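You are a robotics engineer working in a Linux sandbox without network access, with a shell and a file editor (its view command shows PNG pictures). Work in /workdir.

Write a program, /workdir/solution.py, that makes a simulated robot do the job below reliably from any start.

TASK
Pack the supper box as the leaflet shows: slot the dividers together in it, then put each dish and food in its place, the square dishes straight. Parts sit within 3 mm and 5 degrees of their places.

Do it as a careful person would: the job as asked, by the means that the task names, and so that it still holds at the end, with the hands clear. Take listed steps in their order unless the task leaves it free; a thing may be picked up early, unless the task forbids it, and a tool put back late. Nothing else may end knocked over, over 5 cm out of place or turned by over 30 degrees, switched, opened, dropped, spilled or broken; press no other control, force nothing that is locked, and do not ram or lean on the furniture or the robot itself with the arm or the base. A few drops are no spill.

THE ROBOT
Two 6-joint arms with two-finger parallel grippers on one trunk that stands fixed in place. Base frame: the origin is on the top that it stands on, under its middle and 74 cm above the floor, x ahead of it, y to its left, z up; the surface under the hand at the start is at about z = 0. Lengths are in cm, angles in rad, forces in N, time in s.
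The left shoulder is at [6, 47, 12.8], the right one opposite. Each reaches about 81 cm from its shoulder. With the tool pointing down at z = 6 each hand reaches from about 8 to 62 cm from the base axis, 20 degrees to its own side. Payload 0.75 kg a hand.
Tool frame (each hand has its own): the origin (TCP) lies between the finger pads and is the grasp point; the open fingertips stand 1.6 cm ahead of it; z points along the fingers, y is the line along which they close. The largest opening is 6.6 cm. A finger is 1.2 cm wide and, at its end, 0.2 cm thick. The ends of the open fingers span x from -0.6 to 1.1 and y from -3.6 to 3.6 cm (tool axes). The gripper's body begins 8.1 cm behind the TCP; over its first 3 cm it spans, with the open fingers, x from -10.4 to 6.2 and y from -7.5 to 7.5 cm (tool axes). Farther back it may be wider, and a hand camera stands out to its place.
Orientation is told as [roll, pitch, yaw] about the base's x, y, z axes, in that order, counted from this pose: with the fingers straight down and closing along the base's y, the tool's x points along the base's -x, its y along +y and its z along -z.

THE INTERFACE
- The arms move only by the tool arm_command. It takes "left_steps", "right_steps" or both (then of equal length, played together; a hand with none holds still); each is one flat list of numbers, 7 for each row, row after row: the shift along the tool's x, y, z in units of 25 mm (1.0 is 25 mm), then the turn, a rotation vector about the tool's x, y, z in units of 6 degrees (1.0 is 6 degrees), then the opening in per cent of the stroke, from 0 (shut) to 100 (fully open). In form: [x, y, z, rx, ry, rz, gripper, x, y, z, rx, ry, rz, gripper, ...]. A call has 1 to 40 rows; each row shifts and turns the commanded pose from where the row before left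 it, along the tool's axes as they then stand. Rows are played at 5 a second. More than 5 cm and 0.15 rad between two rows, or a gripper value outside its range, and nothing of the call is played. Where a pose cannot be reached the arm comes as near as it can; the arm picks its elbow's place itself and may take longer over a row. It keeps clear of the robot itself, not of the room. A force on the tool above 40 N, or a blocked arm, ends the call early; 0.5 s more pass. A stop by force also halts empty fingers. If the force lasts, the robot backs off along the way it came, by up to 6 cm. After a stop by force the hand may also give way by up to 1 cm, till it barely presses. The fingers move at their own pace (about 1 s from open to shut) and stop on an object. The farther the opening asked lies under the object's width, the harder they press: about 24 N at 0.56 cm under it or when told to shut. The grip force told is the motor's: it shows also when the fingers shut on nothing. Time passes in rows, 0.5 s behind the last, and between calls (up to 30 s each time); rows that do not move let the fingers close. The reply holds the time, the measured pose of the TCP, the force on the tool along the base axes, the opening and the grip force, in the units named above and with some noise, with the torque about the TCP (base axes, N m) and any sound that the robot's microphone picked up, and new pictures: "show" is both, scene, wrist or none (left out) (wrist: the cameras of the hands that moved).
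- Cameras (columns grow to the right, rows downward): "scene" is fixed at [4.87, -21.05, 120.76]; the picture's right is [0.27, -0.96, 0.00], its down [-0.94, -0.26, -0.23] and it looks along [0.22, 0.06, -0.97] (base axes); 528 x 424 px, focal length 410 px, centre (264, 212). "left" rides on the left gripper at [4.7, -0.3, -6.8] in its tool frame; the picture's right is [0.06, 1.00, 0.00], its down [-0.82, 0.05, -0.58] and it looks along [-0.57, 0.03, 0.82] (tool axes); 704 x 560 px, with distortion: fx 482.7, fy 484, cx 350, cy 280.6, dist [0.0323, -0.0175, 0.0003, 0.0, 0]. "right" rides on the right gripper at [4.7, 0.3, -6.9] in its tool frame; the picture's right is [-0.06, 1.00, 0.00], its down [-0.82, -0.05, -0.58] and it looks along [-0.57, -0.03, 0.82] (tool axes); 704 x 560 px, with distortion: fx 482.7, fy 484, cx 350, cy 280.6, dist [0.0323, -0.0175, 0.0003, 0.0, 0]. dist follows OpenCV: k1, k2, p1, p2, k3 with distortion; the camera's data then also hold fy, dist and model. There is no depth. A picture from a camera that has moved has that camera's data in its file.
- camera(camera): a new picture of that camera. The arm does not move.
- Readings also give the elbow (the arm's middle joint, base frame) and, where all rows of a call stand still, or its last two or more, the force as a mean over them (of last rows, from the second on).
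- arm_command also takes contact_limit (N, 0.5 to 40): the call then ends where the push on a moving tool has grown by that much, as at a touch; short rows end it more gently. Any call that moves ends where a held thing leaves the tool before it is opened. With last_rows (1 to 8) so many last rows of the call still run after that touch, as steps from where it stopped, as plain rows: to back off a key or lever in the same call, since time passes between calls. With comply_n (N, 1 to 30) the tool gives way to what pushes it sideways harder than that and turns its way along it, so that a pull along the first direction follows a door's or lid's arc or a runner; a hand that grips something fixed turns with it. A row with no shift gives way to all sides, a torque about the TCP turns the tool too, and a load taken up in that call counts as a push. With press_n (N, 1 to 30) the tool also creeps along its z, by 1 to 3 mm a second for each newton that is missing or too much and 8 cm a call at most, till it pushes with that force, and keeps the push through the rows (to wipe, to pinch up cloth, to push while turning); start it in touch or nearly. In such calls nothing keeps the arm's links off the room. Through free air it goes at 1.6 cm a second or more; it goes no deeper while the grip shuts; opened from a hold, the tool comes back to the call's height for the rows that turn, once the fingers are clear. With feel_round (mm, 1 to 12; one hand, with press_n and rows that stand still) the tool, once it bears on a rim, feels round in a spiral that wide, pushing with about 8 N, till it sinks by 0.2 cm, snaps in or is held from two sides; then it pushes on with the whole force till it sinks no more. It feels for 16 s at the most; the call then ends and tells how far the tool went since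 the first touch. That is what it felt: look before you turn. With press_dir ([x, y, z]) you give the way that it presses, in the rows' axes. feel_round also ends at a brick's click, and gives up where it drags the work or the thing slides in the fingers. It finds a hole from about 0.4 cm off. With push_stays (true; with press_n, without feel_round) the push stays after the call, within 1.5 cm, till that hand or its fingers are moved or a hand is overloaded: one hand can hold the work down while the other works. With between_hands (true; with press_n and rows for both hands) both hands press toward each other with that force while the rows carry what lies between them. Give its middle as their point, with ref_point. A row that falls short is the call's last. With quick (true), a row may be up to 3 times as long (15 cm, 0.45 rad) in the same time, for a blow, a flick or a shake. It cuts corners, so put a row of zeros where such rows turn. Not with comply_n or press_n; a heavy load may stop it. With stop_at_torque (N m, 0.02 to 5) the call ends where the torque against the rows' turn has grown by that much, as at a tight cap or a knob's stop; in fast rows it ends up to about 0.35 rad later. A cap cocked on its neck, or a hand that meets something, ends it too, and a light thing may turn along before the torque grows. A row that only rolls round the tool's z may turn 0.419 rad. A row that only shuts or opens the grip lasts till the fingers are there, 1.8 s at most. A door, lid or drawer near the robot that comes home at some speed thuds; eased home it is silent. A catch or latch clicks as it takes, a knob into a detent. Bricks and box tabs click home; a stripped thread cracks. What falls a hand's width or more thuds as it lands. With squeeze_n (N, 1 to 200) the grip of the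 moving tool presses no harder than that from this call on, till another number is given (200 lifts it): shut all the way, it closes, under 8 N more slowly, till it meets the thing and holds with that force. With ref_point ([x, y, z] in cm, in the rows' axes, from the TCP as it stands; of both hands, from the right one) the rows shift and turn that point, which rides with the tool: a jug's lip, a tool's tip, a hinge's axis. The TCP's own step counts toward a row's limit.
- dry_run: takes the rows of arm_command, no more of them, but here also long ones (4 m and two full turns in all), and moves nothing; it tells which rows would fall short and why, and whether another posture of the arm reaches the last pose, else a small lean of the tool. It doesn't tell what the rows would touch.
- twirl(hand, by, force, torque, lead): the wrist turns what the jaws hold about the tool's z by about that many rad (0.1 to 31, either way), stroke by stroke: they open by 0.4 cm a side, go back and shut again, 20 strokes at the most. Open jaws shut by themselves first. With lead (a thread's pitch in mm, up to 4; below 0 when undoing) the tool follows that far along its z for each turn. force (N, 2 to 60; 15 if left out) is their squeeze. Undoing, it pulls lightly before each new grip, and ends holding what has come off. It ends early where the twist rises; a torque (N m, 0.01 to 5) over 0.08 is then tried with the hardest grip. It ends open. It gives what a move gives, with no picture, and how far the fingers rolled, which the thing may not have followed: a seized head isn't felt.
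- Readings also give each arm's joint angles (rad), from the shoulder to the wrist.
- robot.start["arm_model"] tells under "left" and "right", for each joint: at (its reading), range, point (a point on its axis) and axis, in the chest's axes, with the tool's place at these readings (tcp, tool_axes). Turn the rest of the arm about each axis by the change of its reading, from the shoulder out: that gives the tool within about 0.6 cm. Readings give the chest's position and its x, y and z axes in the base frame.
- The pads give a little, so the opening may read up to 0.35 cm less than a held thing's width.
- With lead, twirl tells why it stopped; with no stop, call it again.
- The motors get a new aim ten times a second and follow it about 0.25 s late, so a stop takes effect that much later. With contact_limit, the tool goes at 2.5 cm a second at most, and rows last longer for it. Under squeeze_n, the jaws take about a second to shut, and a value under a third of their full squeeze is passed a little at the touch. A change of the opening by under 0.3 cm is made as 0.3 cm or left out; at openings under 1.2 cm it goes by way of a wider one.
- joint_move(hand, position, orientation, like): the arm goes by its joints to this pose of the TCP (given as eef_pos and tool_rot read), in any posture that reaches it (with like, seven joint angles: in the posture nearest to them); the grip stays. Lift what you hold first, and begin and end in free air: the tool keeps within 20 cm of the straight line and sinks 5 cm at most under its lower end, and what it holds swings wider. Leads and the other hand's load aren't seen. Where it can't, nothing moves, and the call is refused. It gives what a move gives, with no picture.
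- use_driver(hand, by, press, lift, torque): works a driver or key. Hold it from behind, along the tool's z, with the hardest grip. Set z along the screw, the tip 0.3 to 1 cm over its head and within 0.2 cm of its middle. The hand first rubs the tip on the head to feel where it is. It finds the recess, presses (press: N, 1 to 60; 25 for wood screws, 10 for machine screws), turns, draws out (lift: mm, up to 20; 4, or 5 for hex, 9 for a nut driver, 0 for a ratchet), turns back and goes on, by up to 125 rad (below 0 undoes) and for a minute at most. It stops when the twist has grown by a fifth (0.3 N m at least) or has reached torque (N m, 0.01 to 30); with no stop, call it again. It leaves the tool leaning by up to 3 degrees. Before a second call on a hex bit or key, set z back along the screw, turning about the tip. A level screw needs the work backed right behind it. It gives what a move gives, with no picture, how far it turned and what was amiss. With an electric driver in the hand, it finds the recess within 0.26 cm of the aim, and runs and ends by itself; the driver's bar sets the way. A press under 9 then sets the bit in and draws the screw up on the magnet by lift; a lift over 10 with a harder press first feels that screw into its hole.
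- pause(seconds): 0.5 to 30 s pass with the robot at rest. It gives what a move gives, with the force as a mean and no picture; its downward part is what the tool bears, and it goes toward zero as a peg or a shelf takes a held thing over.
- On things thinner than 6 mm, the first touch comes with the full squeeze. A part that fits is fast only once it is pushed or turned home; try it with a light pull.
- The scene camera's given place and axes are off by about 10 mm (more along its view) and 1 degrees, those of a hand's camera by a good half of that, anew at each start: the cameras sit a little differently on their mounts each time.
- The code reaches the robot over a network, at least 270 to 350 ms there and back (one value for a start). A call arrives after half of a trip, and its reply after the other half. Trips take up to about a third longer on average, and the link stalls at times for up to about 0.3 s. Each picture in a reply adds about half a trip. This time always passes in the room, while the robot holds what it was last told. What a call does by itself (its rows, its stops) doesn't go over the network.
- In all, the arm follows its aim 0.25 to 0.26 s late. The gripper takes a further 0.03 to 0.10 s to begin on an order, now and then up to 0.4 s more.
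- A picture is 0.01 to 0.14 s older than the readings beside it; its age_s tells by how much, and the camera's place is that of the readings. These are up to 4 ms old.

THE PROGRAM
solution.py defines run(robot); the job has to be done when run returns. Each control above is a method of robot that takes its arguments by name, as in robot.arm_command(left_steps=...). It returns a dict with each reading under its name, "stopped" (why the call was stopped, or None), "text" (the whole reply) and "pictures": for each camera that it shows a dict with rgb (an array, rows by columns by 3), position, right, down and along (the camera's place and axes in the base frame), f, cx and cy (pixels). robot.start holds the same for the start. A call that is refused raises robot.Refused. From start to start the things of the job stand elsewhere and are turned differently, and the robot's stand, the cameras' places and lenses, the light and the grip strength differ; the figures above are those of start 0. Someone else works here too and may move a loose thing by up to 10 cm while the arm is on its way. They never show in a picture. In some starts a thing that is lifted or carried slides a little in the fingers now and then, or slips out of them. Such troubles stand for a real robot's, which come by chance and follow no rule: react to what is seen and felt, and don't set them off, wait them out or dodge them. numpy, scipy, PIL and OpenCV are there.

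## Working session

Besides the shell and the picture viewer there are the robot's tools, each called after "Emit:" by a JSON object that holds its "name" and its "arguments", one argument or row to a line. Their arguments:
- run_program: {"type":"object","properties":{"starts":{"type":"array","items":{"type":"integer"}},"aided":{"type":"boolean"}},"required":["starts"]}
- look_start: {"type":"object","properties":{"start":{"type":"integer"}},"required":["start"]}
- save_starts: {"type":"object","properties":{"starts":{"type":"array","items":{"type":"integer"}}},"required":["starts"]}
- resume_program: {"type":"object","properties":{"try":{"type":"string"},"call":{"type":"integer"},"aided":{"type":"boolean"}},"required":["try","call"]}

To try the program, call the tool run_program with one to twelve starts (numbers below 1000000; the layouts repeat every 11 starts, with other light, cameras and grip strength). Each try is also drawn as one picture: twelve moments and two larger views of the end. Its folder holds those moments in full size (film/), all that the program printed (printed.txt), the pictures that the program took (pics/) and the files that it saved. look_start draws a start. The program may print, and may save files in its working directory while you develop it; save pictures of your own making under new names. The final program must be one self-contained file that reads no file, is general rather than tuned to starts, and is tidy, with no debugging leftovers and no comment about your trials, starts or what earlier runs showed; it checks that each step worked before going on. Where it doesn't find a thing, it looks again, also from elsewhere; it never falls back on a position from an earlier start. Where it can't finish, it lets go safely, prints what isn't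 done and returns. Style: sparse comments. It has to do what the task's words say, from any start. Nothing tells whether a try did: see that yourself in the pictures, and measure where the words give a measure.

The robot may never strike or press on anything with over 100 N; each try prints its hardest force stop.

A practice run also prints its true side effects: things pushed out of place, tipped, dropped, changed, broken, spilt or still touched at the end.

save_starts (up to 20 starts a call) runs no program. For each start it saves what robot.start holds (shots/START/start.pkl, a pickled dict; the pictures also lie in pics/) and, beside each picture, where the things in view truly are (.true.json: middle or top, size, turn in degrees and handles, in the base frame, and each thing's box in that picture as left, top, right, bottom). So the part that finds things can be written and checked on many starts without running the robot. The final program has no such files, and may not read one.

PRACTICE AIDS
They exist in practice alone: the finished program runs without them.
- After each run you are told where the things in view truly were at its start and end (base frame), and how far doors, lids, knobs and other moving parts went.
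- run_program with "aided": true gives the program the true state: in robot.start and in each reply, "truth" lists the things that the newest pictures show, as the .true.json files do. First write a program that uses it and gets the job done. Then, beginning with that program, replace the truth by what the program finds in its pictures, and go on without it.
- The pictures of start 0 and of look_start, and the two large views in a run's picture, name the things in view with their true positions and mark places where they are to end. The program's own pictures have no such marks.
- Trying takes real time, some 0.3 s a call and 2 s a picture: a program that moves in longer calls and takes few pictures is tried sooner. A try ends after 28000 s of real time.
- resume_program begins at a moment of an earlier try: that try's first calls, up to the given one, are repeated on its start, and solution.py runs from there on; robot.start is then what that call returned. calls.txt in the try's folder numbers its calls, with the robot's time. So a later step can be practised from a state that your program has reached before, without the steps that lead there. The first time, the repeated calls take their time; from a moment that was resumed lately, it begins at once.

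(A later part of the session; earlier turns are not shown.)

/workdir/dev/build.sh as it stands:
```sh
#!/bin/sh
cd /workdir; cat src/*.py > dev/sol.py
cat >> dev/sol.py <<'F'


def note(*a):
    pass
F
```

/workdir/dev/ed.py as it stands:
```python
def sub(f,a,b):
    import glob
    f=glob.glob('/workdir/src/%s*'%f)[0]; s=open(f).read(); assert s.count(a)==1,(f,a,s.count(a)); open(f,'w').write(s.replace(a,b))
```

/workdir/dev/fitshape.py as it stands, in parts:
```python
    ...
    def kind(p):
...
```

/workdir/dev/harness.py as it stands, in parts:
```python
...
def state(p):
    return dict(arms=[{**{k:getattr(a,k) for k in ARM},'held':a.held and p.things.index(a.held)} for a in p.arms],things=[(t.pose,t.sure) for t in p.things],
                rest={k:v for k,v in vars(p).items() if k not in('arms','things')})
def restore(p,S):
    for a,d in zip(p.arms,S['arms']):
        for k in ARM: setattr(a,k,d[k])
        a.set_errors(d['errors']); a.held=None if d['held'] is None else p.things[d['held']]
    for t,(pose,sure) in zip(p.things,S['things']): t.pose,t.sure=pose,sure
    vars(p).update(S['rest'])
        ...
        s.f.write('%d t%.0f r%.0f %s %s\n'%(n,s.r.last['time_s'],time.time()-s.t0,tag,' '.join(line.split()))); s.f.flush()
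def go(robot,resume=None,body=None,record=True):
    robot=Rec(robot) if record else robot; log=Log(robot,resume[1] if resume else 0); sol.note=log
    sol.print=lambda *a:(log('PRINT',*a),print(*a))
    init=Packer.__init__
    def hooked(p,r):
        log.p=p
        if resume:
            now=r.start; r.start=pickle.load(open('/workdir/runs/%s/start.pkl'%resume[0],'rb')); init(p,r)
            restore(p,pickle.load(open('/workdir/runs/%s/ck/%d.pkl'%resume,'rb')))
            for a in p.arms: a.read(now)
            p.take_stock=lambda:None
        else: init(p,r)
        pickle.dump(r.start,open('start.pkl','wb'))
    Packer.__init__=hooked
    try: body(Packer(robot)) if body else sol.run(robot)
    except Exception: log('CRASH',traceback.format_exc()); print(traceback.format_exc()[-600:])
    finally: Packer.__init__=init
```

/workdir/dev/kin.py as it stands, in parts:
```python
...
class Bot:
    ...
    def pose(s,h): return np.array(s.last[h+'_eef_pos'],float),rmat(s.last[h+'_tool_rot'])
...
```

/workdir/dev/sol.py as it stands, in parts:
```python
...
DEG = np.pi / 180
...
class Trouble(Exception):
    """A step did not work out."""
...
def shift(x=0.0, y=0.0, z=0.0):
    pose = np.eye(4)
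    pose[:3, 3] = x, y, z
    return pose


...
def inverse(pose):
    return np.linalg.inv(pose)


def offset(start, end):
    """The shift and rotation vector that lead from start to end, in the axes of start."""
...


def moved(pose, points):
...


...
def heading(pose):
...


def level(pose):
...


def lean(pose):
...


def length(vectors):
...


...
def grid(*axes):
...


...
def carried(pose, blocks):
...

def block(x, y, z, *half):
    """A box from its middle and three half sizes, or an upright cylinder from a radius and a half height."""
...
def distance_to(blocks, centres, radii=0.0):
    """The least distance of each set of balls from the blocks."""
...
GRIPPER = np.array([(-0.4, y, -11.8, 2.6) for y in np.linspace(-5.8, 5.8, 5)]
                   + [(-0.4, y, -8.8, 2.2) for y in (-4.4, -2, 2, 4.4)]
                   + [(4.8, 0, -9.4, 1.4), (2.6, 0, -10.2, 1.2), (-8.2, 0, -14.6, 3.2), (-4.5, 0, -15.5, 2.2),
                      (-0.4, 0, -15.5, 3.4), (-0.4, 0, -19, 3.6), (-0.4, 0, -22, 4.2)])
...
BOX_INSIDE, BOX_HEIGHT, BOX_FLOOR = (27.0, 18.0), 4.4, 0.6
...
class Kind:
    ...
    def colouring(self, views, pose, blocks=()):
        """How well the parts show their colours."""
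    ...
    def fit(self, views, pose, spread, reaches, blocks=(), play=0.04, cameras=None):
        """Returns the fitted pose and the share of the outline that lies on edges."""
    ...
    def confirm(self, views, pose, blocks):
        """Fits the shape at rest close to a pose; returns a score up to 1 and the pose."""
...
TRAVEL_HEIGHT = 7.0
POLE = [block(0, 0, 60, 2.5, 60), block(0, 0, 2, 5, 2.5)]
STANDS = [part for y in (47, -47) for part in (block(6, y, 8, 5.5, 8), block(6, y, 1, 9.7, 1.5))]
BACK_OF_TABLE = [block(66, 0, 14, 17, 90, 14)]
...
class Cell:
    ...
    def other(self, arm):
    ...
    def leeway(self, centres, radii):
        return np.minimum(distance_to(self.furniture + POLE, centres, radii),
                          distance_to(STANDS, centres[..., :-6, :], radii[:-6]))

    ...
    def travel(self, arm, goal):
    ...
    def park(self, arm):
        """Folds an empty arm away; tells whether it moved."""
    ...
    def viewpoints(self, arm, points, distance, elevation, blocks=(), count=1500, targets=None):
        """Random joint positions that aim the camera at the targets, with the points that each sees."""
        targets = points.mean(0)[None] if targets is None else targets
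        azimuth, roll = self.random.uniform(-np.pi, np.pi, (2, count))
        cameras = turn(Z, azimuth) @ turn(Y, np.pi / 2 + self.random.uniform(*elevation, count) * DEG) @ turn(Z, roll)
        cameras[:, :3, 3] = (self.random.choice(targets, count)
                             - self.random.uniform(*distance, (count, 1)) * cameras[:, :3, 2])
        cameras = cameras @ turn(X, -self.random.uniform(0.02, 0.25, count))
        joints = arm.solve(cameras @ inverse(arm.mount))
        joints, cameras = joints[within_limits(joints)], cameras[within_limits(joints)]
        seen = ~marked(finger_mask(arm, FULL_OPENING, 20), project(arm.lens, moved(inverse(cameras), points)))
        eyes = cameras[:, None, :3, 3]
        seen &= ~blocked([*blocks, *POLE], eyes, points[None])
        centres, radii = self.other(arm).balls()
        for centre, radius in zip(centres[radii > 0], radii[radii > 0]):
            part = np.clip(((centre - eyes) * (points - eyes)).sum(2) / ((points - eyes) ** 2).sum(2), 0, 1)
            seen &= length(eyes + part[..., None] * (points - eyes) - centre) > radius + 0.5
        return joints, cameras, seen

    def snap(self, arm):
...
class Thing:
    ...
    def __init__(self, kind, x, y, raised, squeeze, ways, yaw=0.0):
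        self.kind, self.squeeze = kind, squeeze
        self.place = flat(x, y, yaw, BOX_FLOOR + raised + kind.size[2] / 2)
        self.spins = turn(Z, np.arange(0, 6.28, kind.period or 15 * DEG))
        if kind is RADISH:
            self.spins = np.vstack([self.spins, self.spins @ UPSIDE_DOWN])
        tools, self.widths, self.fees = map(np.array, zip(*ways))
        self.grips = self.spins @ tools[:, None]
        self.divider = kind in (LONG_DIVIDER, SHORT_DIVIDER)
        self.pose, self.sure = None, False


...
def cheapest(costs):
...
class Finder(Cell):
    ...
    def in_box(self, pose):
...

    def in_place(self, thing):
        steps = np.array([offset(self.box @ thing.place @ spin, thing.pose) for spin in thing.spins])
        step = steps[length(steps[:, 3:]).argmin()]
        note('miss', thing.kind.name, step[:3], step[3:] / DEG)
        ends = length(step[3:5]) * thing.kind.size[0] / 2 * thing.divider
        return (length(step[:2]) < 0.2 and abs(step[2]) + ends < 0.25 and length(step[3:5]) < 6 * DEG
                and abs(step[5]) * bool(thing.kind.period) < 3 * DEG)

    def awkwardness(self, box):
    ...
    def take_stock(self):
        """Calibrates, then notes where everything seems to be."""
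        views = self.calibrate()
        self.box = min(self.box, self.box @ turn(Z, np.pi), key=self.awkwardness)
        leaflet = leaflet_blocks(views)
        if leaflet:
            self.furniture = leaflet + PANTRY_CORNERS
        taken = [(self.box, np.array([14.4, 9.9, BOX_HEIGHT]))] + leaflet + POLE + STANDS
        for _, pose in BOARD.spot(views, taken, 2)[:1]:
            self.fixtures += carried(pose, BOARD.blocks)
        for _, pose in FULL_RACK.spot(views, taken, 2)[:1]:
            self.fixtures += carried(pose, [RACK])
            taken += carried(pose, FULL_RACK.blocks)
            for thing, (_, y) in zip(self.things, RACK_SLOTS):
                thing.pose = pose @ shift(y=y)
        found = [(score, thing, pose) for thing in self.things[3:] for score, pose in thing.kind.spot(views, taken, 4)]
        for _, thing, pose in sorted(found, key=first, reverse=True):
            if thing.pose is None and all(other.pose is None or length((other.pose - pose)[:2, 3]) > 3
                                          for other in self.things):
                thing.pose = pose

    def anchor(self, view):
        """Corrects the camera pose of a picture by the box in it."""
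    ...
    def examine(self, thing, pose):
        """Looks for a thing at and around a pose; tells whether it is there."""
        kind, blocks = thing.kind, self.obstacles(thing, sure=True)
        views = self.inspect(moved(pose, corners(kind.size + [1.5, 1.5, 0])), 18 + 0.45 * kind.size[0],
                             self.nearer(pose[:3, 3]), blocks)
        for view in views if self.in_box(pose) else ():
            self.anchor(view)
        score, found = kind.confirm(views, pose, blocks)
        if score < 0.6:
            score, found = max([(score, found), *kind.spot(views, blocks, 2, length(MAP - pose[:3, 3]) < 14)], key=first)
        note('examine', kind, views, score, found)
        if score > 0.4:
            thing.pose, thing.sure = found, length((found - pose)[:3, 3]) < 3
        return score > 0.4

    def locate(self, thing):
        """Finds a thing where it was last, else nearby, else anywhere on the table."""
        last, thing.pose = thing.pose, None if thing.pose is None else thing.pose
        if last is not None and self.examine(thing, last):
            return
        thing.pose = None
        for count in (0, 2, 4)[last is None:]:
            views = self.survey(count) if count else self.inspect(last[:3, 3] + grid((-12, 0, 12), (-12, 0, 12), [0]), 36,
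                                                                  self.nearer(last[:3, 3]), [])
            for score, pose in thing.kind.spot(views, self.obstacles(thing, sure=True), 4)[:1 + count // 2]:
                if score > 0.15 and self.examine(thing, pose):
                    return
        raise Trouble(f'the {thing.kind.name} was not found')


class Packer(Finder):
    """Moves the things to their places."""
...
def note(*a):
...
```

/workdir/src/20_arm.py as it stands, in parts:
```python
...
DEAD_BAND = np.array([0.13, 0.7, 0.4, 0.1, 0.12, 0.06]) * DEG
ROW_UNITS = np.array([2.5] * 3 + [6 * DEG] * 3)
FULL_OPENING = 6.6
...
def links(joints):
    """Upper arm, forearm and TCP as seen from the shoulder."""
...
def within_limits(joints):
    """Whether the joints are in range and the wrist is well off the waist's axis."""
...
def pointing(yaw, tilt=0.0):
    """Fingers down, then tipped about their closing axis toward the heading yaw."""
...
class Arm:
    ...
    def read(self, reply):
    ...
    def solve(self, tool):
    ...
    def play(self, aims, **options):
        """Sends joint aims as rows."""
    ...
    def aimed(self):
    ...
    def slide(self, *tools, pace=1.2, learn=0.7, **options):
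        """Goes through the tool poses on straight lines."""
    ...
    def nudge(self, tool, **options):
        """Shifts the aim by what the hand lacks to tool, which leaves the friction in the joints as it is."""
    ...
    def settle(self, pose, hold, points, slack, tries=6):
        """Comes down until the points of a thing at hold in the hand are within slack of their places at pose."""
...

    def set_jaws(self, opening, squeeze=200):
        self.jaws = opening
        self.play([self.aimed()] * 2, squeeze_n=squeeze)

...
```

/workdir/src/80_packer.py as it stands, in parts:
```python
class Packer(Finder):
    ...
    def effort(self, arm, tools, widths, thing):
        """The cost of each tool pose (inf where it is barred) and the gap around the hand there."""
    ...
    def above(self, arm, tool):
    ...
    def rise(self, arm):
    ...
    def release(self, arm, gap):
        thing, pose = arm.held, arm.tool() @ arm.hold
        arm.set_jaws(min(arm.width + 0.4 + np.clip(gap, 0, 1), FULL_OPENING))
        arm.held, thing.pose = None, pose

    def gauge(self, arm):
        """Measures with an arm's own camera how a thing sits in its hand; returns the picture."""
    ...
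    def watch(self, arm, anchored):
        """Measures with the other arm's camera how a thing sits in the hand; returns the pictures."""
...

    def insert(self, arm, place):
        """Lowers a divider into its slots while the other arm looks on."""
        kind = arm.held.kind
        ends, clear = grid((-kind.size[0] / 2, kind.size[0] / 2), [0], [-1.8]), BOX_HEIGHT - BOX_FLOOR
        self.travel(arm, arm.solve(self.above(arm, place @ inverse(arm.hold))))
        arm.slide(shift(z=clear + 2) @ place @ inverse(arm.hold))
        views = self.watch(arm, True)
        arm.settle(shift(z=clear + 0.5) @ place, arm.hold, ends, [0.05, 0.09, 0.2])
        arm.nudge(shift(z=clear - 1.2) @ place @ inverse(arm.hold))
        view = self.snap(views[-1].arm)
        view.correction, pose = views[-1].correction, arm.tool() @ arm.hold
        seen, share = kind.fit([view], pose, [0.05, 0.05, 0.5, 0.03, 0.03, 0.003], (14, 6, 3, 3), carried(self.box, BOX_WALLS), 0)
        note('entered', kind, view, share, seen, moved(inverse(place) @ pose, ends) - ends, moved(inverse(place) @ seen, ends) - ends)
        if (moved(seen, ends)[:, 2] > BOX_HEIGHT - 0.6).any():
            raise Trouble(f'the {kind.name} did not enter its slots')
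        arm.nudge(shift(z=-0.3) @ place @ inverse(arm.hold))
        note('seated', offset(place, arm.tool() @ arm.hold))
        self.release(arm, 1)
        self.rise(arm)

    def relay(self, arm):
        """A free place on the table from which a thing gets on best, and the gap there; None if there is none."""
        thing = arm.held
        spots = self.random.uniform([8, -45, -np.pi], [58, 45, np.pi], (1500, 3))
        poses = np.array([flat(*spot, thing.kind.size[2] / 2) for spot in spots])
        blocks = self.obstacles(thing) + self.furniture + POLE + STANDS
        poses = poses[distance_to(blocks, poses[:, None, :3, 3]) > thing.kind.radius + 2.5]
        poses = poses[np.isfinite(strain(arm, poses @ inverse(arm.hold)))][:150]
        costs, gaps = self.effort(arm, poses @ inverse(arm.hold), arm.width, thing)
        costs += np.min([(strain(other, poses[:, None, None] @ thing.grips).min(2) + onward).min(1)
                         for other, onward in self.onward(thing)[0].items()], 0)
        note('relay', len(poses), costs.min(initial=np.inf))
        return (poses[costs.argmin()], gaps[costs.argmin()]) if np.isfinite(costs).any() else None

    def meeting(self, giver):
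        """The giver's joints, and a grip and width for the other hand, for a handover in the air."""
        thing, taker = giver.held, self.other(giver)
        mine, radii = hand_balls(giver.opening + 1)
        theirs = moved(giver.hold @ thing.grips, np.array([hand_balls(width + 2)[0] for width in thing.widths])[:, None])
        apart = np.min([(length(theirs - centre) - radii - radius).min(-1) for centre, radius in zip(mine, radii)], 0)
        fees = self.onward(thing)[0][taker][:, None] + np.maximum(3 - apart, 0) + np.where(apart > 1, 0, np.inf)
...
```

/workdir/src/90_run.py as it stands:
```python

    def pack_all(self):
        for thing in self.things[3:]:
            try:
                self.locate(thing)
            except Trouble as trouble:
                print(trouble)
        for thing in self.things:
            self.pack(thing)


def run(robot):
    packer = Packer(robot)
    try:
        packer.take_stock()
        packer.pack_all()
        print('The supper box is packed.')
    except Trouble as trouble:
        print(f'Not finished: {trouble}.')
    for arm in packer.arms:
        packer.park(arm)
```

```bash
cd /workdir; head -75 runs/015_start8/log.txt | cut -c1-220; cat runs/017_start8/log.txt | cut -c1-260
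```

```text
56 t153 r120 calibrated <23.31 7.15 0.00 y-6.6 t0.0> 20 0.41
60 t188 r165 examine green dish 0.63 <23.81 40.27 0.90 y19.4 t2.0> TRUE d[-0.26 -0.03 -0. ] y0.0 t0
64 t198 r173 examine white dish 0.64 <16.16 30.53 1.10 y33.8 t0.3> TRUE d[-0.34 0.06 -0.2 ] y0.6 t0
68 t208 r180 examine blue bowl 0.79 <30.36 25.07 1.28 y3.2 t0.4> TRUE d[-0.18 0.04 0.02] y0.0 t0
73 t224 r191 examine omelette 0.97 <20.73 -15.68 1.26 y129.0 t0.5> TRUE d[-0.1 0.02 -0.06] y0.4 t0
77 t232 r198 examine salmon 1.00 <49.29 -6.02 1.25 y14.2 t0.5> TRUE d[ 0.04 0.06 -0.05] y0.2 t0
81 t241 r204 examine radish 0.96 <45.63 -29.42 1.63 y-8.9 t1.4> TRUE d[ 0.15 0.06 -0.03] y0.0 t0
85 t252 r212 examine bean sweet 0.98 <20.30 -36.28 1.71 y-17.3 t3.5> TRUE d[ 0.25 -0.02 -0.11] y0.0 t0
89 t262 r220 examine soy pot 0.64 <39.03 -28.55 3.68 y-0.1 t0.1> TRUE d[0.14 0.02 0.02] y0.0 t0
93 t271 r226 examine rice cake 0.90 <40.14 -17.84 3.21 y-3.1 t0.7> TRUE d[ 0.06 0.01 -0.11] y0.0 t0
93 t271 r226 step long divider
98 t284 r235 examine long divider 0.92 <51.47 29.60 2.41 y-89.0 t1.0> TRUE d[-0.16 -0.32 -0.01] y0.4 t0
98 t284 r235 step long divider
98 t284 r235 miss long divider [25.4 25.53 0.01] [ 0.88 -0.62 -82.38]
98 t284 r235 choose long divider 0.27 inf left 15.00 [ 0.1 -0. 0.51] 0.60 2.11
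101 t291 r239 take long divider 0.67 1.00 <51.45 29.60 2.34 y-88.9 t0.5> [-0. -0.02 -0.07 -0.01 -0. 0. ] TRUE d[-0.16 -0.3 0.06] y0.3 t0
102 t293 r240 settle left 0 [0.02 0.1 0.17]
103 t295 r241 settle left 1 [0. 0.06 0.14]
105 t298 r244 gripped 0.49 0.60 [ 0.13 -0.07 -0.14 -0. 0. 0. ]
106 t301 r247 step long divider
106 t301 r247 deliver long divider left 0.02 6.10
112 t321 r267 anchor 0.90 152 [-0.01 0. 0.01] [ 0.03 -0.06 -0.01]
112 t321 r267 anchor 0.93 220 [0.09 0.07 0.1 ] [-0.05 -0.08 0.03]
112 t321 r267 watch long divider 0.98 <23.38 7.25 8.27 y-6.9 t1.2> [-0.13 0.1 -0.23] [ 1.18 0.21 -0.07] TRUE d[-0.07 -0.01 -0.07] y0.4 t0
113 t322 r269 settle left 0 [0.29 0.05 0.11]
114 t324 r270 settle left 1 [0.01 0.08 0.03]
116 t327 r274 entered long divider 0.79 <23.34 7.24 6.45 y-6.7 t10.1> [[0.03 0.05 2.99] [0.03 0.01 3.11]] [[0.03 0.44 3.97] [0.03 0.37 4.18]] TRUE d[-0.01 -0.09 -0.85] y0.1 t1
116 t327 r274 PRINT long divider: the long divider did not enter its slots
118 t331 r279 step long divider
118 t331 r279 deliver long divider left 0.03 6.17
124 t344 r293 anchor 0.56 166 [-0.19 0.06 0.27] [0.02 0.09 0.51]
124 t344 r293 anchor 0.43 144 [-0.29 1.61 0.28] [0.03 0.57 0.51]
128 t353 r304 find_box 0.61 [-1.03 0.85 0. -0. 0. 0.01]
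128 t353 r304 PRINT long divider: the box was not where it had been
130 t357 r308 step long divider
130 t357 r308 deliver long divider left 0.03 6.17
137 t376 r328 anchor 0.45 176 [-0.91 0.71 0.08] [-0.26 -0.11 -0.19]
141 t385 r339 find_box 0.39 [-1.13 1.11 -0. -0. -0. -0. ]
141 t385 r339 find_box 0.40 [-1.13 1.11 -0. 0. -0. -0. ]
145 t396 r352 find_box 0.62 [-0.56 1.02 -0. 0. 0. -0. ]
145 t396 r352 PRINT long divider: the box was not where it had been
147 t400 r356 step long divider
147 t400 r356 deliver long divider left 0.03 6.17
153 t412 r370 anchor 0.49 162 [1.03 0.25 0.1 ] [-0.27 -0.02 0.76]
157 t420 r380 find_box 0.40 [-0.41 0.95 -0. -0. -0. 0.01]
157 t420 r380 find_box 0.40 [-0.41 0.95 -0. -0. -0. 0.01]
161 t428 r390 find_box 0.78 [-0.09 1.17 -0. -0. 0. 0.01]
161 t428 r390 PRINT long divider: the box was not where it had been
163 t432 r393 step long divider
163 t432 r393 deliver long divider left 0.04 6.17
169 t443 r405 anchor 0.50 163 [-0.91 0.63 0.41] [-0.2 0.03 -0.18]
173 t451 r415 find_box 0.40 [-0.31 1. -0. -0. 0. -0. ]
173 t451 r415 find_box 0.40 [-0.31 1. -0. -0. -0. -0. ]
177 t459 r424 find_box 0.43 [-0.32 1.33 -0. 0. 0. -0. ]
177 t459 r425 find_box 0.43 [-0.31 1.33 -0. 0. -0. -0. ]
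177 t459 r425 PRINT long divider: the box was not found again
179 t462 r428 step long divider
179 t462 r428 deliver long divider left 0.04 6.17
185 t472 r440 anchor 0.51 160 [1.17 0.51 0.2 ] [-0.23 0.03 0.39]
189 t479 r449 find_box 0.34 [-0.5 1.2 -0. -0. -0. 0. ]
189 t479 r450 find_box 0.34 [-0.53 1.2 -0. -0. -0. 0. ]
193 t495 r468 find_box 0.49 [0.17 1.79 0. 0. 0. 0. ]
193 t495 r469 find_box 0.47 [ 0.17 1.8 -0. 0. -0. 0. ]
193 t495 r469 PRINT long divider: the box was not found again
195 t499 r472 step long divider
195 t499 r472 deliver long divider left 0.04 6.17
201 t510 r485 anchor 0.53 137 [-0.76 0.23 0.12] [-0.15 -0. 0.53]
201 t510 r485 anchor 0.30 177 [-1.24 0.07 0.02] [-0.3 -0.18 0.56]
205 t520 r497 find_box 0.41 [-0.97 0.76 -0. 0. -0. 0.01]
205 t520 r497 find_box 0.41 [-0.96 0.76 -0. -0. -0. 0.01]
209 t528 r507 find_box 0.65 [-0.21 1.21 -0. 0. -0. 0.01]
209 t528 r507 PRINT long divider: the box was not where it had been
211 t532 r511 step long divider
211 t532 r511 deliver long divider left 0.03 6.17
217 t546 r528 anchor 0.49 143 [0.84 0.64 0.1 ] [ 0.01 -0.09 0.2 ]
112 t321 r24 anchor 0.93 154 [0.02 0.01 0.01] [ 0.07 -0.11 -0. ]
112 t321 r24 anchor 0.94 219 [0.06 0.02 0.11] [-0.07 -0.03 0.07]
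112 t321 r24 watch long divider 0.99 <23.42 7.20 8.26 y-7.0 t1.2> [-0.11 0.09 -0.22] [1.24 0.3 0.02] TRUE d[-0.1 -0.07 -0.16] y0.4 t0
113 t322 r26 settle left 0 [0.17 0.02 0.13]
114 t324 r27 settle left 1 [0.05 0.08 0.02]
115 t326 r29 at [[ 0.05 0.05 3.04] [ 0.05 -0.02 3.18]] [-0.11 0.54 0.91 -0.23 -0.92 -0.41] [-1.29 0.27 1.77 0.32 1.01 1.82] -1.40 2.70 9.30 0.21 -0.14 0.07
116 t330 r34 at [[ 0.05 0.04 2.79] [ 0.05 -0.09 3.01]] [-0.04 0.47 0.53 -0.46 -0.28 -0.21] [-1.29 0.27 1.77 0.32 1. 1.81] -2.10 5.80 12.50 0.24 -0.22 0.07
117 t331 r36 at [[ 0.05 0.04 2.74] [ 0.05 -0.09 2.96]] [-0.04 0.42 0.49 -0.48 -0.19 -0.17] [-1.29 0.27 1.78 0.32 1. 1.81] -2.20 3.30 13.80 0.23 -0.16 0.07
118 t335 r42 at [[-0.03 0.01 1.45] [-0.04 -0.09 1.72]] [ 0.07 -0.53 -0.84 -1.05 2.15 0.97] [-1.29 0.29 1.8 0.33 0.96 1.79] -6.10 12.10 24.00 0.40 0.00 0.10
119 t336 r44 at [[-0.03 0.01 1.4 ] [-0.03 -0.08 1.72]] [ 0.12 -0.53 -0.9 -1.21 2.22 1.12] [-1.29 0.29 1.8 0.33 0.96 1.79] -5.50 11.40 23.80 0.36 0.02 0.13
120 t339 r46 at [[-0.09 -0.01 1.42] [-0.09 -0.1 1.66]] [ 0.12 -0.57 -0.86 -1. 2.18 1. ] [-1.29 0.29 1.8 0.33 0.96 1.79] -0.60 0.60 0.10 0.04 -0.01 -0.02
121 t340 r47 at [[-0.14 0.04 2.14] [-0.14 0.03 2.41]] [-0.11 -3.02 -2.32 -1.06 3.61 1.55] [-1.29 0.28 1.79 0.33 0.98 1.79] -0.20 0.00 -2.20 -0.06 -0.05 -0.03
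```

```bash
cd /workdir; cat > w/e1.py <<'EOF'
exec(open('dev/ed.py').read())
sub('20','''ROW_UNITS =''','''STIFFNESS = np.array([200, 230, 230, 90, 115, 40]) * 100  # N cm per rad
ROW_UNITS =''')
sub('20','''    def set_jaws(''','''    def press(self, lowest, most):
        """Pushes straight down, with up to most newtons, till the fingertips are at lowest or sink no more."""
        start, force = self.tool(), 6
        while force <= most and self.tool()[2, 3] > lowest and self.reply[self.name + '_ft_force'][2] < 32:
            height = self.tool()[2, 3]
            joints = self.solve(shift(z=height - 0.25 - start[2, 3]) @ start)
            rises = (links(joints + 1e-5 * np.eye(6))[2] - links(joints)[2])[:, 2, 3] / 1e-5
            self.play(np.linspace(self.aimed(), joints + self.sag - force * rises / STIFFNESS, 4)[1:])
            force += 4 * (height - self.tool()[2, 3] < 0.15)
            note('press', force, (self.tool() - start)[:3, 3], self.reply[self.name + '_ft_force'])
        self.play(np.linspace(self.aimed(), self.joints + self.sag, 4)[1:])

    def set_jaws(''')
sub('60','''POLE = [block(0, 0, 60, 2.5, 60), block(0, 0, 2, 5, 2.5)]''','''POLE = [block(0, 0, 60, 2.5, 60), block(0, 0, 2, 5, 2.5)]
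BEHIND_POLE = [block(-10, 0, 60, 10, 4, 60)]''')
sub('60','''distance_to(self.furniture + POLE, centres, radii),''','''distance_to(self.furniture + POLE + BEHIND_POLE, centres, radii),''')
sub('60','''        joints, cameras = joints[within_limits(joints)], cameras[within_limits(joints)]
''','''        good = within_limits(joints) & (distance_to(STANDS, moved(cameras @ inverse(arm.mount), GRIPPER[:, :3])) > 9)
        joints, cameras = joints[good], cameras[good]
''')
sub('70','''        score, found = kind.confirm(views, pose, blocks)
''','''        if thing.divider and self.in_box(pose):
            back = inverse(level(pose))
            sunk, share = kind.fit(views, back @ pose, [0.1, 0.1, 1, 0.01, 0.1, 0.005], (25, 12, 6, 3, 3),
                                   carried(back, blocks), cameras=[back @ view.camera for view in views])
            score, found = share * kind.colouring(views, level(pose) @ sunk, blocks), level(pose) @ sunk
        else:
            score, found = kind.confirm(views, pose, blocks)
''')
sub('70','''        last, thing.pose = thing.pose, None if thing.pose is None else thing.pose
''','''        last = thing.pose
''')
sub('70','''        self.pose, self.sure = None, False
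''','''        self.ends = grid((-kind.size[0] / 2, kind.size[0] / 2), [0], [-kind.size[2] / 2])
        self.pose, self.sure, self.tries = None, False, 0
''')
sub('70','''    def in_place(self, thing):
        steps = np.array([offset(self.box @ thing.place @ spin, thing.pose) for spin in thing.spins])
        step = steps[length(steps[:, 3:]).argmin()]
        note('miss', thing.kind.name, step[:3], step[3:] / DEG)
        ends = length(step[3:5]) * thing.kind.size[0] / 2 * thing.divider
        return (length(step[:2]) < 0.2 and abs(step[2]) + ends < 0.25 and length(step[3:5]) < 6 * DEG
                and abs(step[5]) * bool(thing.kind.period) < 3 * DEG)
''','''    def miss(self, thing):
        """The shift and turn of a thing from its place."""
        steps = np.array([offset(self.box @ thing.place @ spin, thing.pose) for spin in thing.spins])
        return steps[length(steps[:, 3:]).argmin()]

    def in_slots(self, thing):
        ends = moved(inverse(self.box @ thing.place) @ thing.pose, thing.ends)
        return (thing.divider and lean(thing.pose) < 20 * DEG and np.abs(ends[:, 1]).max() < 0.45
                and abs(ends[:, 0].mean()) < 1 and ends[:, 2].min() < 2)

    def in_place(self, thing):
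        step = self.miss(thing)
        note('miss', thing.kind.name, step[:3], step[3:] / DEG)
        if thing.divider:
            return self.in_slots(thing) and moved(thing.pose, thing.ends)[:, 2].max() < BOX_FLOOR + 0.1 + 0.07 * thing.tries
        return (length(step[:2]) < 0.2 and abs(step[2]) < 0.3 and length(step[3:5]) < 6 * DEG
                and abs(step[5]) * bool(thing.kind.period) < 3 * DEG)
''')
a=open('src/80_packer.py').read(); i=a.index('    def insert('); j=a.index('    def relay(')
sub('80',a[i:j],'''    def insert(self, arm, place):
        """Pushes a divider into its slots, after the other arm has looked at it."""
        thing, clear = arm.held, BOX_HEIGHT - BOX_FLOOR
        self.travel(arm, arm.solve(self.above(arm, place @ inverse(arm.hold))))
        arm.slide(shift(z=clear + 2) @ place @ inverse(arm.hold))
        self.watch(arm, True)
        arm.settle(shift(z=clear + 0.5) @ place, arm.hold, thing.ends, [0.05, 0.09, 0.2])
        tool = place @ inverse(arm.hold)
        try:
            arm.nudge(shift(z=clear - 1) @ tool)
            note('entered', moved(inverse(place) @ arm.tool() @ arm.hold, thing.ends) - thing.ends)
            arm.press(tool[2, 3] - 0.4, 26)
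        finally:
            # Once in its slots it is tight enough to lift the box.
            if arm.tool()[2, 3] < tool[2, 3] + clear - 0.6:
                self.release(arm, 1)
        if arm.held:
            raise Trouble(f'the {thing.kind.name} did not enter its slots')
        self.rise(arm)

    def seat(self, thing):
        """Pushes the higher end of a divider down with shut fingers."""
        tops = moved(thing.pose, thing.ends * [1, 1, -1] - np.sign(thing.ends) * [2.6, 0, 0])
        top = tops[tops[:, 2].argmax()]
        tools = shift(*top) @ np.array([pointing(heading(thing.pose) + yaw * DEG, tilt * DEG)
                                        for yaw in range(0, 360, 30) for tilt in (0, 15, 30)])
        across = np.abs(tools[:, :3, 1] @ thing.pose[:3, 0])
        costs = np.array([self.effort(arm, tools, 0.0, thing)[0] + 10 * (1 + tools[:, 2, 2]) - across for arm in self.arms])
        which, best = cheapest(costs)
        arm, tool, thing.sure = self.arms[which], tools[best], False
        note('seat', top, costs.min(), arm.name)
        if np.isinf(costs.min()):
            raise Trouble(f'the end of the {thing.kind.name} is out of reach')
        self.park(self.other(arm))
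        arm.jaws = 0
        self.travel(arm, arm.solve(shift(z=2) @ self.above(arm, tool)))
        self.anchor(self.snap(arm))
        arm.settle(shift(z=0.6) @ tool, np.eye(4), np.zeros((1, 3)), 0.15)
        arm.nudge(shift(z=-0.2) @ tool)
        arm.press(BOX_HEIGHT - 0.7, 18)
        thing.tries += 1
        self.rise(arm)

''')
sub('80','''        arm.held, thing.pose = None, pose
''','''        arm.held, thing.pose = None, pose
        thing.tries += self.in_box(pose)
''')
sub('80','''                    return
                else:
''','''                    return
                elif self.in_slots(thing):
                    self.seat(thing)
                else:
''')
EOF
python3 w/e1.py; python3 - <<'EOF'
s=open('/workdir/dev/harness.py').read()
s=s.replace("things=[(t.pose,t.sure) for t in p.things]","things=[{k:v for k,v in vars(t).items() if k in('pose','sure','tries')} for t in p.things]")
s=s.replace("for t,(pose,sure) in zip(p.things,S['things']): t.pose,t.sure=pose,sure","for t,d in zip(p.things,S['things']): vars(t).update(d if isinstance(d,dict) else dict(pose=d[0],sure=d[1]))")
s=s.replace("def go(robot,resume=None,body=None,record=True):","class Abort(BaseException): pass\ndef go(robot,resume=None,body=None,record=True,troubles=6):")
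s=s.replace("    sol.print=lambda *a:(log('PRINT',*a),print(*a))\n","""    left=[troubles]
    def pr(*a):
        log('PRINT',*a); print(*a); left[0]-=1
        if left[0]<0: raise Abort()
    sol.print=pr
""")
s=s.replace("    except Exception: log(","    except Abort: log('ABORT')\n    except Exception: log(")
open('/workdir/dev/harness.py','w').write(s)
EOF
sh dev/build.sh; cat > solution.py <<'EOF'
import sys; sys.path.insert(0,'/workdir/dev')
import harness
def run(robot):
    harness.go(robot,('015_start8',106),troubles=4)
EOF
python3 -c "import sys; sys.path.insert(0,'dev'); import harness"
```

```text
(no output)
```

Emit:
{"name": "resume_program", "arguments": {
  "try": "015_start8",
  "call": 106,
  "aided": true
}}

```text
start 8: the program ran to its end; ended at 383 s after 36 calls; force stops 0; side effects: none; picture: runs/019_start8/film.png
truly, at the start (base frame, cm): lacquer supper box middle [23.1, 7.2, 2.2], turned -7.0 degrees; long divider middle [51.1, 29.6, 2.4], turned -89.0 degrees; short divider middle [42.2, 29.5, 2.4], turned -89.0 degrees; short divider middle [46.7, 29.5, 2.4], turned -89.0 degrees; little blue bowl middle [30.1, 25.1, 1.3], turned 2.0 degrees; square white dish middle [15.8, 30.5, 0.9], turned -146.0 degrees; square green dish middle [23.6, 40.2, 0.9], turned -71.0 degrees; simmered radish round middle [45.3, -29.5, 1.6], turned 108.0 degrees; grilled salmon piece middle [49.0, -6.1, 1.2], turned -166.0 degrees; rolled omelette slice middle [20.4, -15.7, 1.2], turned -51.0 degrees; moulded rice cake middle [39.8, -17.9, 3.1], turned 25.0 degrees; lidded soy pot middle [38.7, -28.6, 3.7], turned 100.0 degrees; food board middle [32.4, -26.0, 0.6], turned -90.0 degrees; divider rack middle [46.7, 29.5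, 0.8], turned -89.0 degrees; leaflet middle [66.0, 7.0, 13.3], turned -90.0 degrees
truly, at the end (base frame, cm): lacquer supper box middle [23.1, 7.2, 2.2], turned -7.0 degrees; long divider middle [51.0, 29.7, 2.4], turned -89.0 degrees; short divider middle [42.0, 29.5, 2.4], turned -89.0 degrees; short divider middle [46.5, 29.5, 2.4], turned -89.0 degrees; little blue bowl middle [30.1, 25.1, 1.3], turned 2.0 degrees; square green dish middle [23.6, 40.2, 0.9], turned -71.0 degrees; simmered radish round middle [45.3, -29.5, 1.6], turned 108.0 degrees; grilled salmon piece middle [49.0, -6.1, 1.2], turned -166.0 degrees; rolled omelette slice middle [20.4, -15.7, 1.2], turned -51.0 degrees; moulded rice cake middle [39.8, -17.9, 3.1], turned 25.0 degrees; lidded soy pot middle [38.7, -28.6, 3.7], turned 100.0 degrees; pink bean sweet middle [20.0, -36.3, 1.6], turned -29.0 degrees; food board middle [32.4, -26.0, 0.6], turned -90.0 degrees; divider rack middle [46.5, 29.5, 0.8], turned -89.0 degrees; leaflet middle [66.0, 7.0, 13.3], turned -90.0 degrees
                ~~~~~~~^^^^^^^
  File "/workdir/dev/sol.py", line 1520, in run
    packer.pack_all()
    ~~~~~~~~~~~~~~~^^
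  File "/workdir/dev/sol.py", line 1513, in pack_all
    self.pack(thing)
    ~~~~~~~~~^^^^^^^
  File "/workdir/dev/sol.py", line 1488, in pack
    note('step', self, thing)
    ~~~~^^^^^^^^^^^^^^^^^^^^^
  File "/workdir/dev/harness.py", line 51, in __call__
    if tag=='step': pickle.dump(state(a[0]),open('ck/%d.pkl'%n,'wb'))
                    ~~~~~~~~~~~^^^^^^^^^^^^^^^^^^^^^^^^^^^^^^^^^^^^^^
AttributeError: Can't get local object 'go.<locals>.hooked.<locals>.<lambda>'
```

```bash
cd /workdir; cat > w/e2.py <<'EOF'
exec(open('dev/ed.py').read())
sub('90','''        for thing in self.things[3:]:
            try:
                self.locate(thing)
            except Trouble as trouble:
                print(trouble)
''','')
sub('70','''                thing.pose = pose

    def anchor''','''                thing.pose = pose
        for thing in self.things[3:]:
            try:
                self.locate(thing)
            except Trouble as trouble:
                print(trouble)

    def anchor''')
s=open('/workdir/dev/harness.py').read()
s=s.replace("            p.take_stock=lambda:None\n","")
s=s.replace("    Packer.__init__=hooked\n","    Packer.__init__=hooked\n    if resume: Packer.take_stock=lambda p:None\n")
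open('/workdir/dev/harness.py','w').write(s)
EOF
python3 w/e2.py; sh dev/build.sh; cat src/90_run.py; tail -28 dev/harness.py; cat solution.py
```

```text
    def pack_all(self):
        for thing in self.things:
            self.pack(thing)


def run(robot):
    packer = Packer(robot)
    try:
        packer.take_stock()
        packer.pack_all()
        print('The supper box is packed.')
    except Trouble as trouble:
        print(f'Not finished: {trouble}.')
    for arm in packer.arms:
        packer.park(arm)
        if kind and pose is not None:
            line+=s.truth(kind,pose)
            if views and s.pics: mont([show.text(overlay(v,kind,pose),'%d %s'%(n,tag)) for v in views],'ov/%03d_%s.jpg'%(n,tag),len(views))
        if tag=='step': pickle.dump(state(a[0]),open('ck/%d.pkl'%n,'wb'))
        s.f.write('%d t%.0f r%.0f %s %s\n'%(n,s.r.last['time_s'],time.time()-s.t0,tag,' '.join(line.split()))); s.f.flush()
class Abort(BaseException): pass
def go(robot,resume=None,body=None,record=True,troubles=6):
    robot=Rec(robot) if record else robot; log=Log(robot,resume[1] if resume else 0); sol.note=log
    left=[troubles]
    def pr(*a):
        log('PRINT',*a); print(*a); left[0]-=1
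        if left[0]<0: raise Abort()
    sol.print=pr
    init=Packer.__init__
    def hooked(p,r):
        log.p=p
        if resume:
            now=r.start; r.start=pickle.load(open('/workdir/runs/%s/start.pkl'%resume[0],'rb')); init(p,r)
            restore(p,pickle.load(open('/workdir/runs/%s/ck/%d.pkl'%resume,'rb')))
            for a in p.arms: a.read(now)
        else: init(p,r)
        pickle.dump(r.start,open('start.pkl','wb'))
    Packer.__init__=hooked
    if resume: Packer.take_stock=lambda p:None
    try: body(Packer(robot)) if body else sol.run(robot)
    except Abort: log('ABORT')
    except Exception: log('CRASH',traceback.format_exc()); print(traceback.format_exc()[-600:])
    finally: Packer.__init__=init
import sys; sys.path.insert(0,'/workdir/dev')
import harness
def run(robot):
    harness.go(robot,('015_start8',106),troubles=4)
```

Emit:
{"name": "resume_program", "arguments": {
  "try": "015_start8",
  "call": 106,
  "aided": true
}}

```text
start 8: the program ran to its end; ended at 791 s after 234 calls; force stops 0; side effects: none; picture: runs/020_start8/film.png
truly, at the start (base frame, cm): lacquer supper box middle [23.1, 7.2, 2.2], turned -7.0 degrees; long divider middle [51.1, 29.6, 2.4], turned -89.0 degrees; short divider middle [42.2, 29.5, 2.4], turned -89.0 degrees; short divider middle [46.7, 29.5, 2.4], turned -89.0 degrees; little blue bowl middle [30.1, 25.1, 1.3], turned 2.0 degrees; square white dish middle [15.8, 30.5, 0.9], turned -146.0 degrees; square green dish middle [23.6, 40.2, 0.9], turned -71.0 degrees; simmered radish round middle [45.3, -29.5, 1.6], turned 108.0 degrees; grilled salmon piece middle [49.0, -6.1, 1.2], turned -166.0 degrees; rolled omelette slice middle [20.4, -15.7, 1.2], turned -51.0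 degrees; moulded rice cake middle [39.8, -17.9, 3.1], turned 25.0 degrees; lidded soy pot middle [38.7, -28.6, 3.7], turned 100.0 degrees; food board middle [32.4, -26.0, 0.6], turned -90.0 degrees; divider rack middle [46.7, 29.5, 0.8], turned -89.0 degrees; leaflet middle [66.0, 7.0, 13.3], turned -90.0 degrees
truly, at the end (base frame, cm): lacquer supper box middle [23.2, 6.9, 2.2], turned -6.0 degrees; long divider middle [23.2, 6.9, 2.4], turned -6.0 degrees; short divider middle [27.8, 7.4, 5.1], turned 84.0 degrees; short divider middle [18.6, 7.4, 2.5], turned -96.0 degrees; little blue bowl middle [30.1, 25.1, 1.3], turned 2.0 degrees; square white dish middle [15.8, 30.5, 0.9], turned -146.0 degrees; square green dish middle [23.6, 40.2, 0.9], turned -71.0 degrees; simmered radish round middle [45.3, -29.5, 1.6], turned 108.0 degrees; grilled salmon piece middle [49.0, -6.1, 1.2], turned -166.0 degrees; rolled omelette slice middle [20.4, -15.7, 1.2], turned -51.0 degrees; moulded rice cake middle [39.8, -17.9, 3.1], turned 25.0 degrees; lidded soy pot middle [38.7, -28.6, 3.7], turned 100.0 degrees; pink bean sweet middle [20.0, -36.3, 1.6], turned -29.0 degrees; leaflet middle [66.0, 7.0, 13.3], turned -90.0 degrees; divider rack middle [46.8, 29.7, 0.8], turned -88.0 degrees; food board middle [32.4, -26.0, 0.6], turned -90.0 degrees
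short divider: the box was not found again
short divider: the left arm has no free way
short divider: the left arm has no free way
short divider: the left arm has no free way
short divider: the left arm has no free way
```

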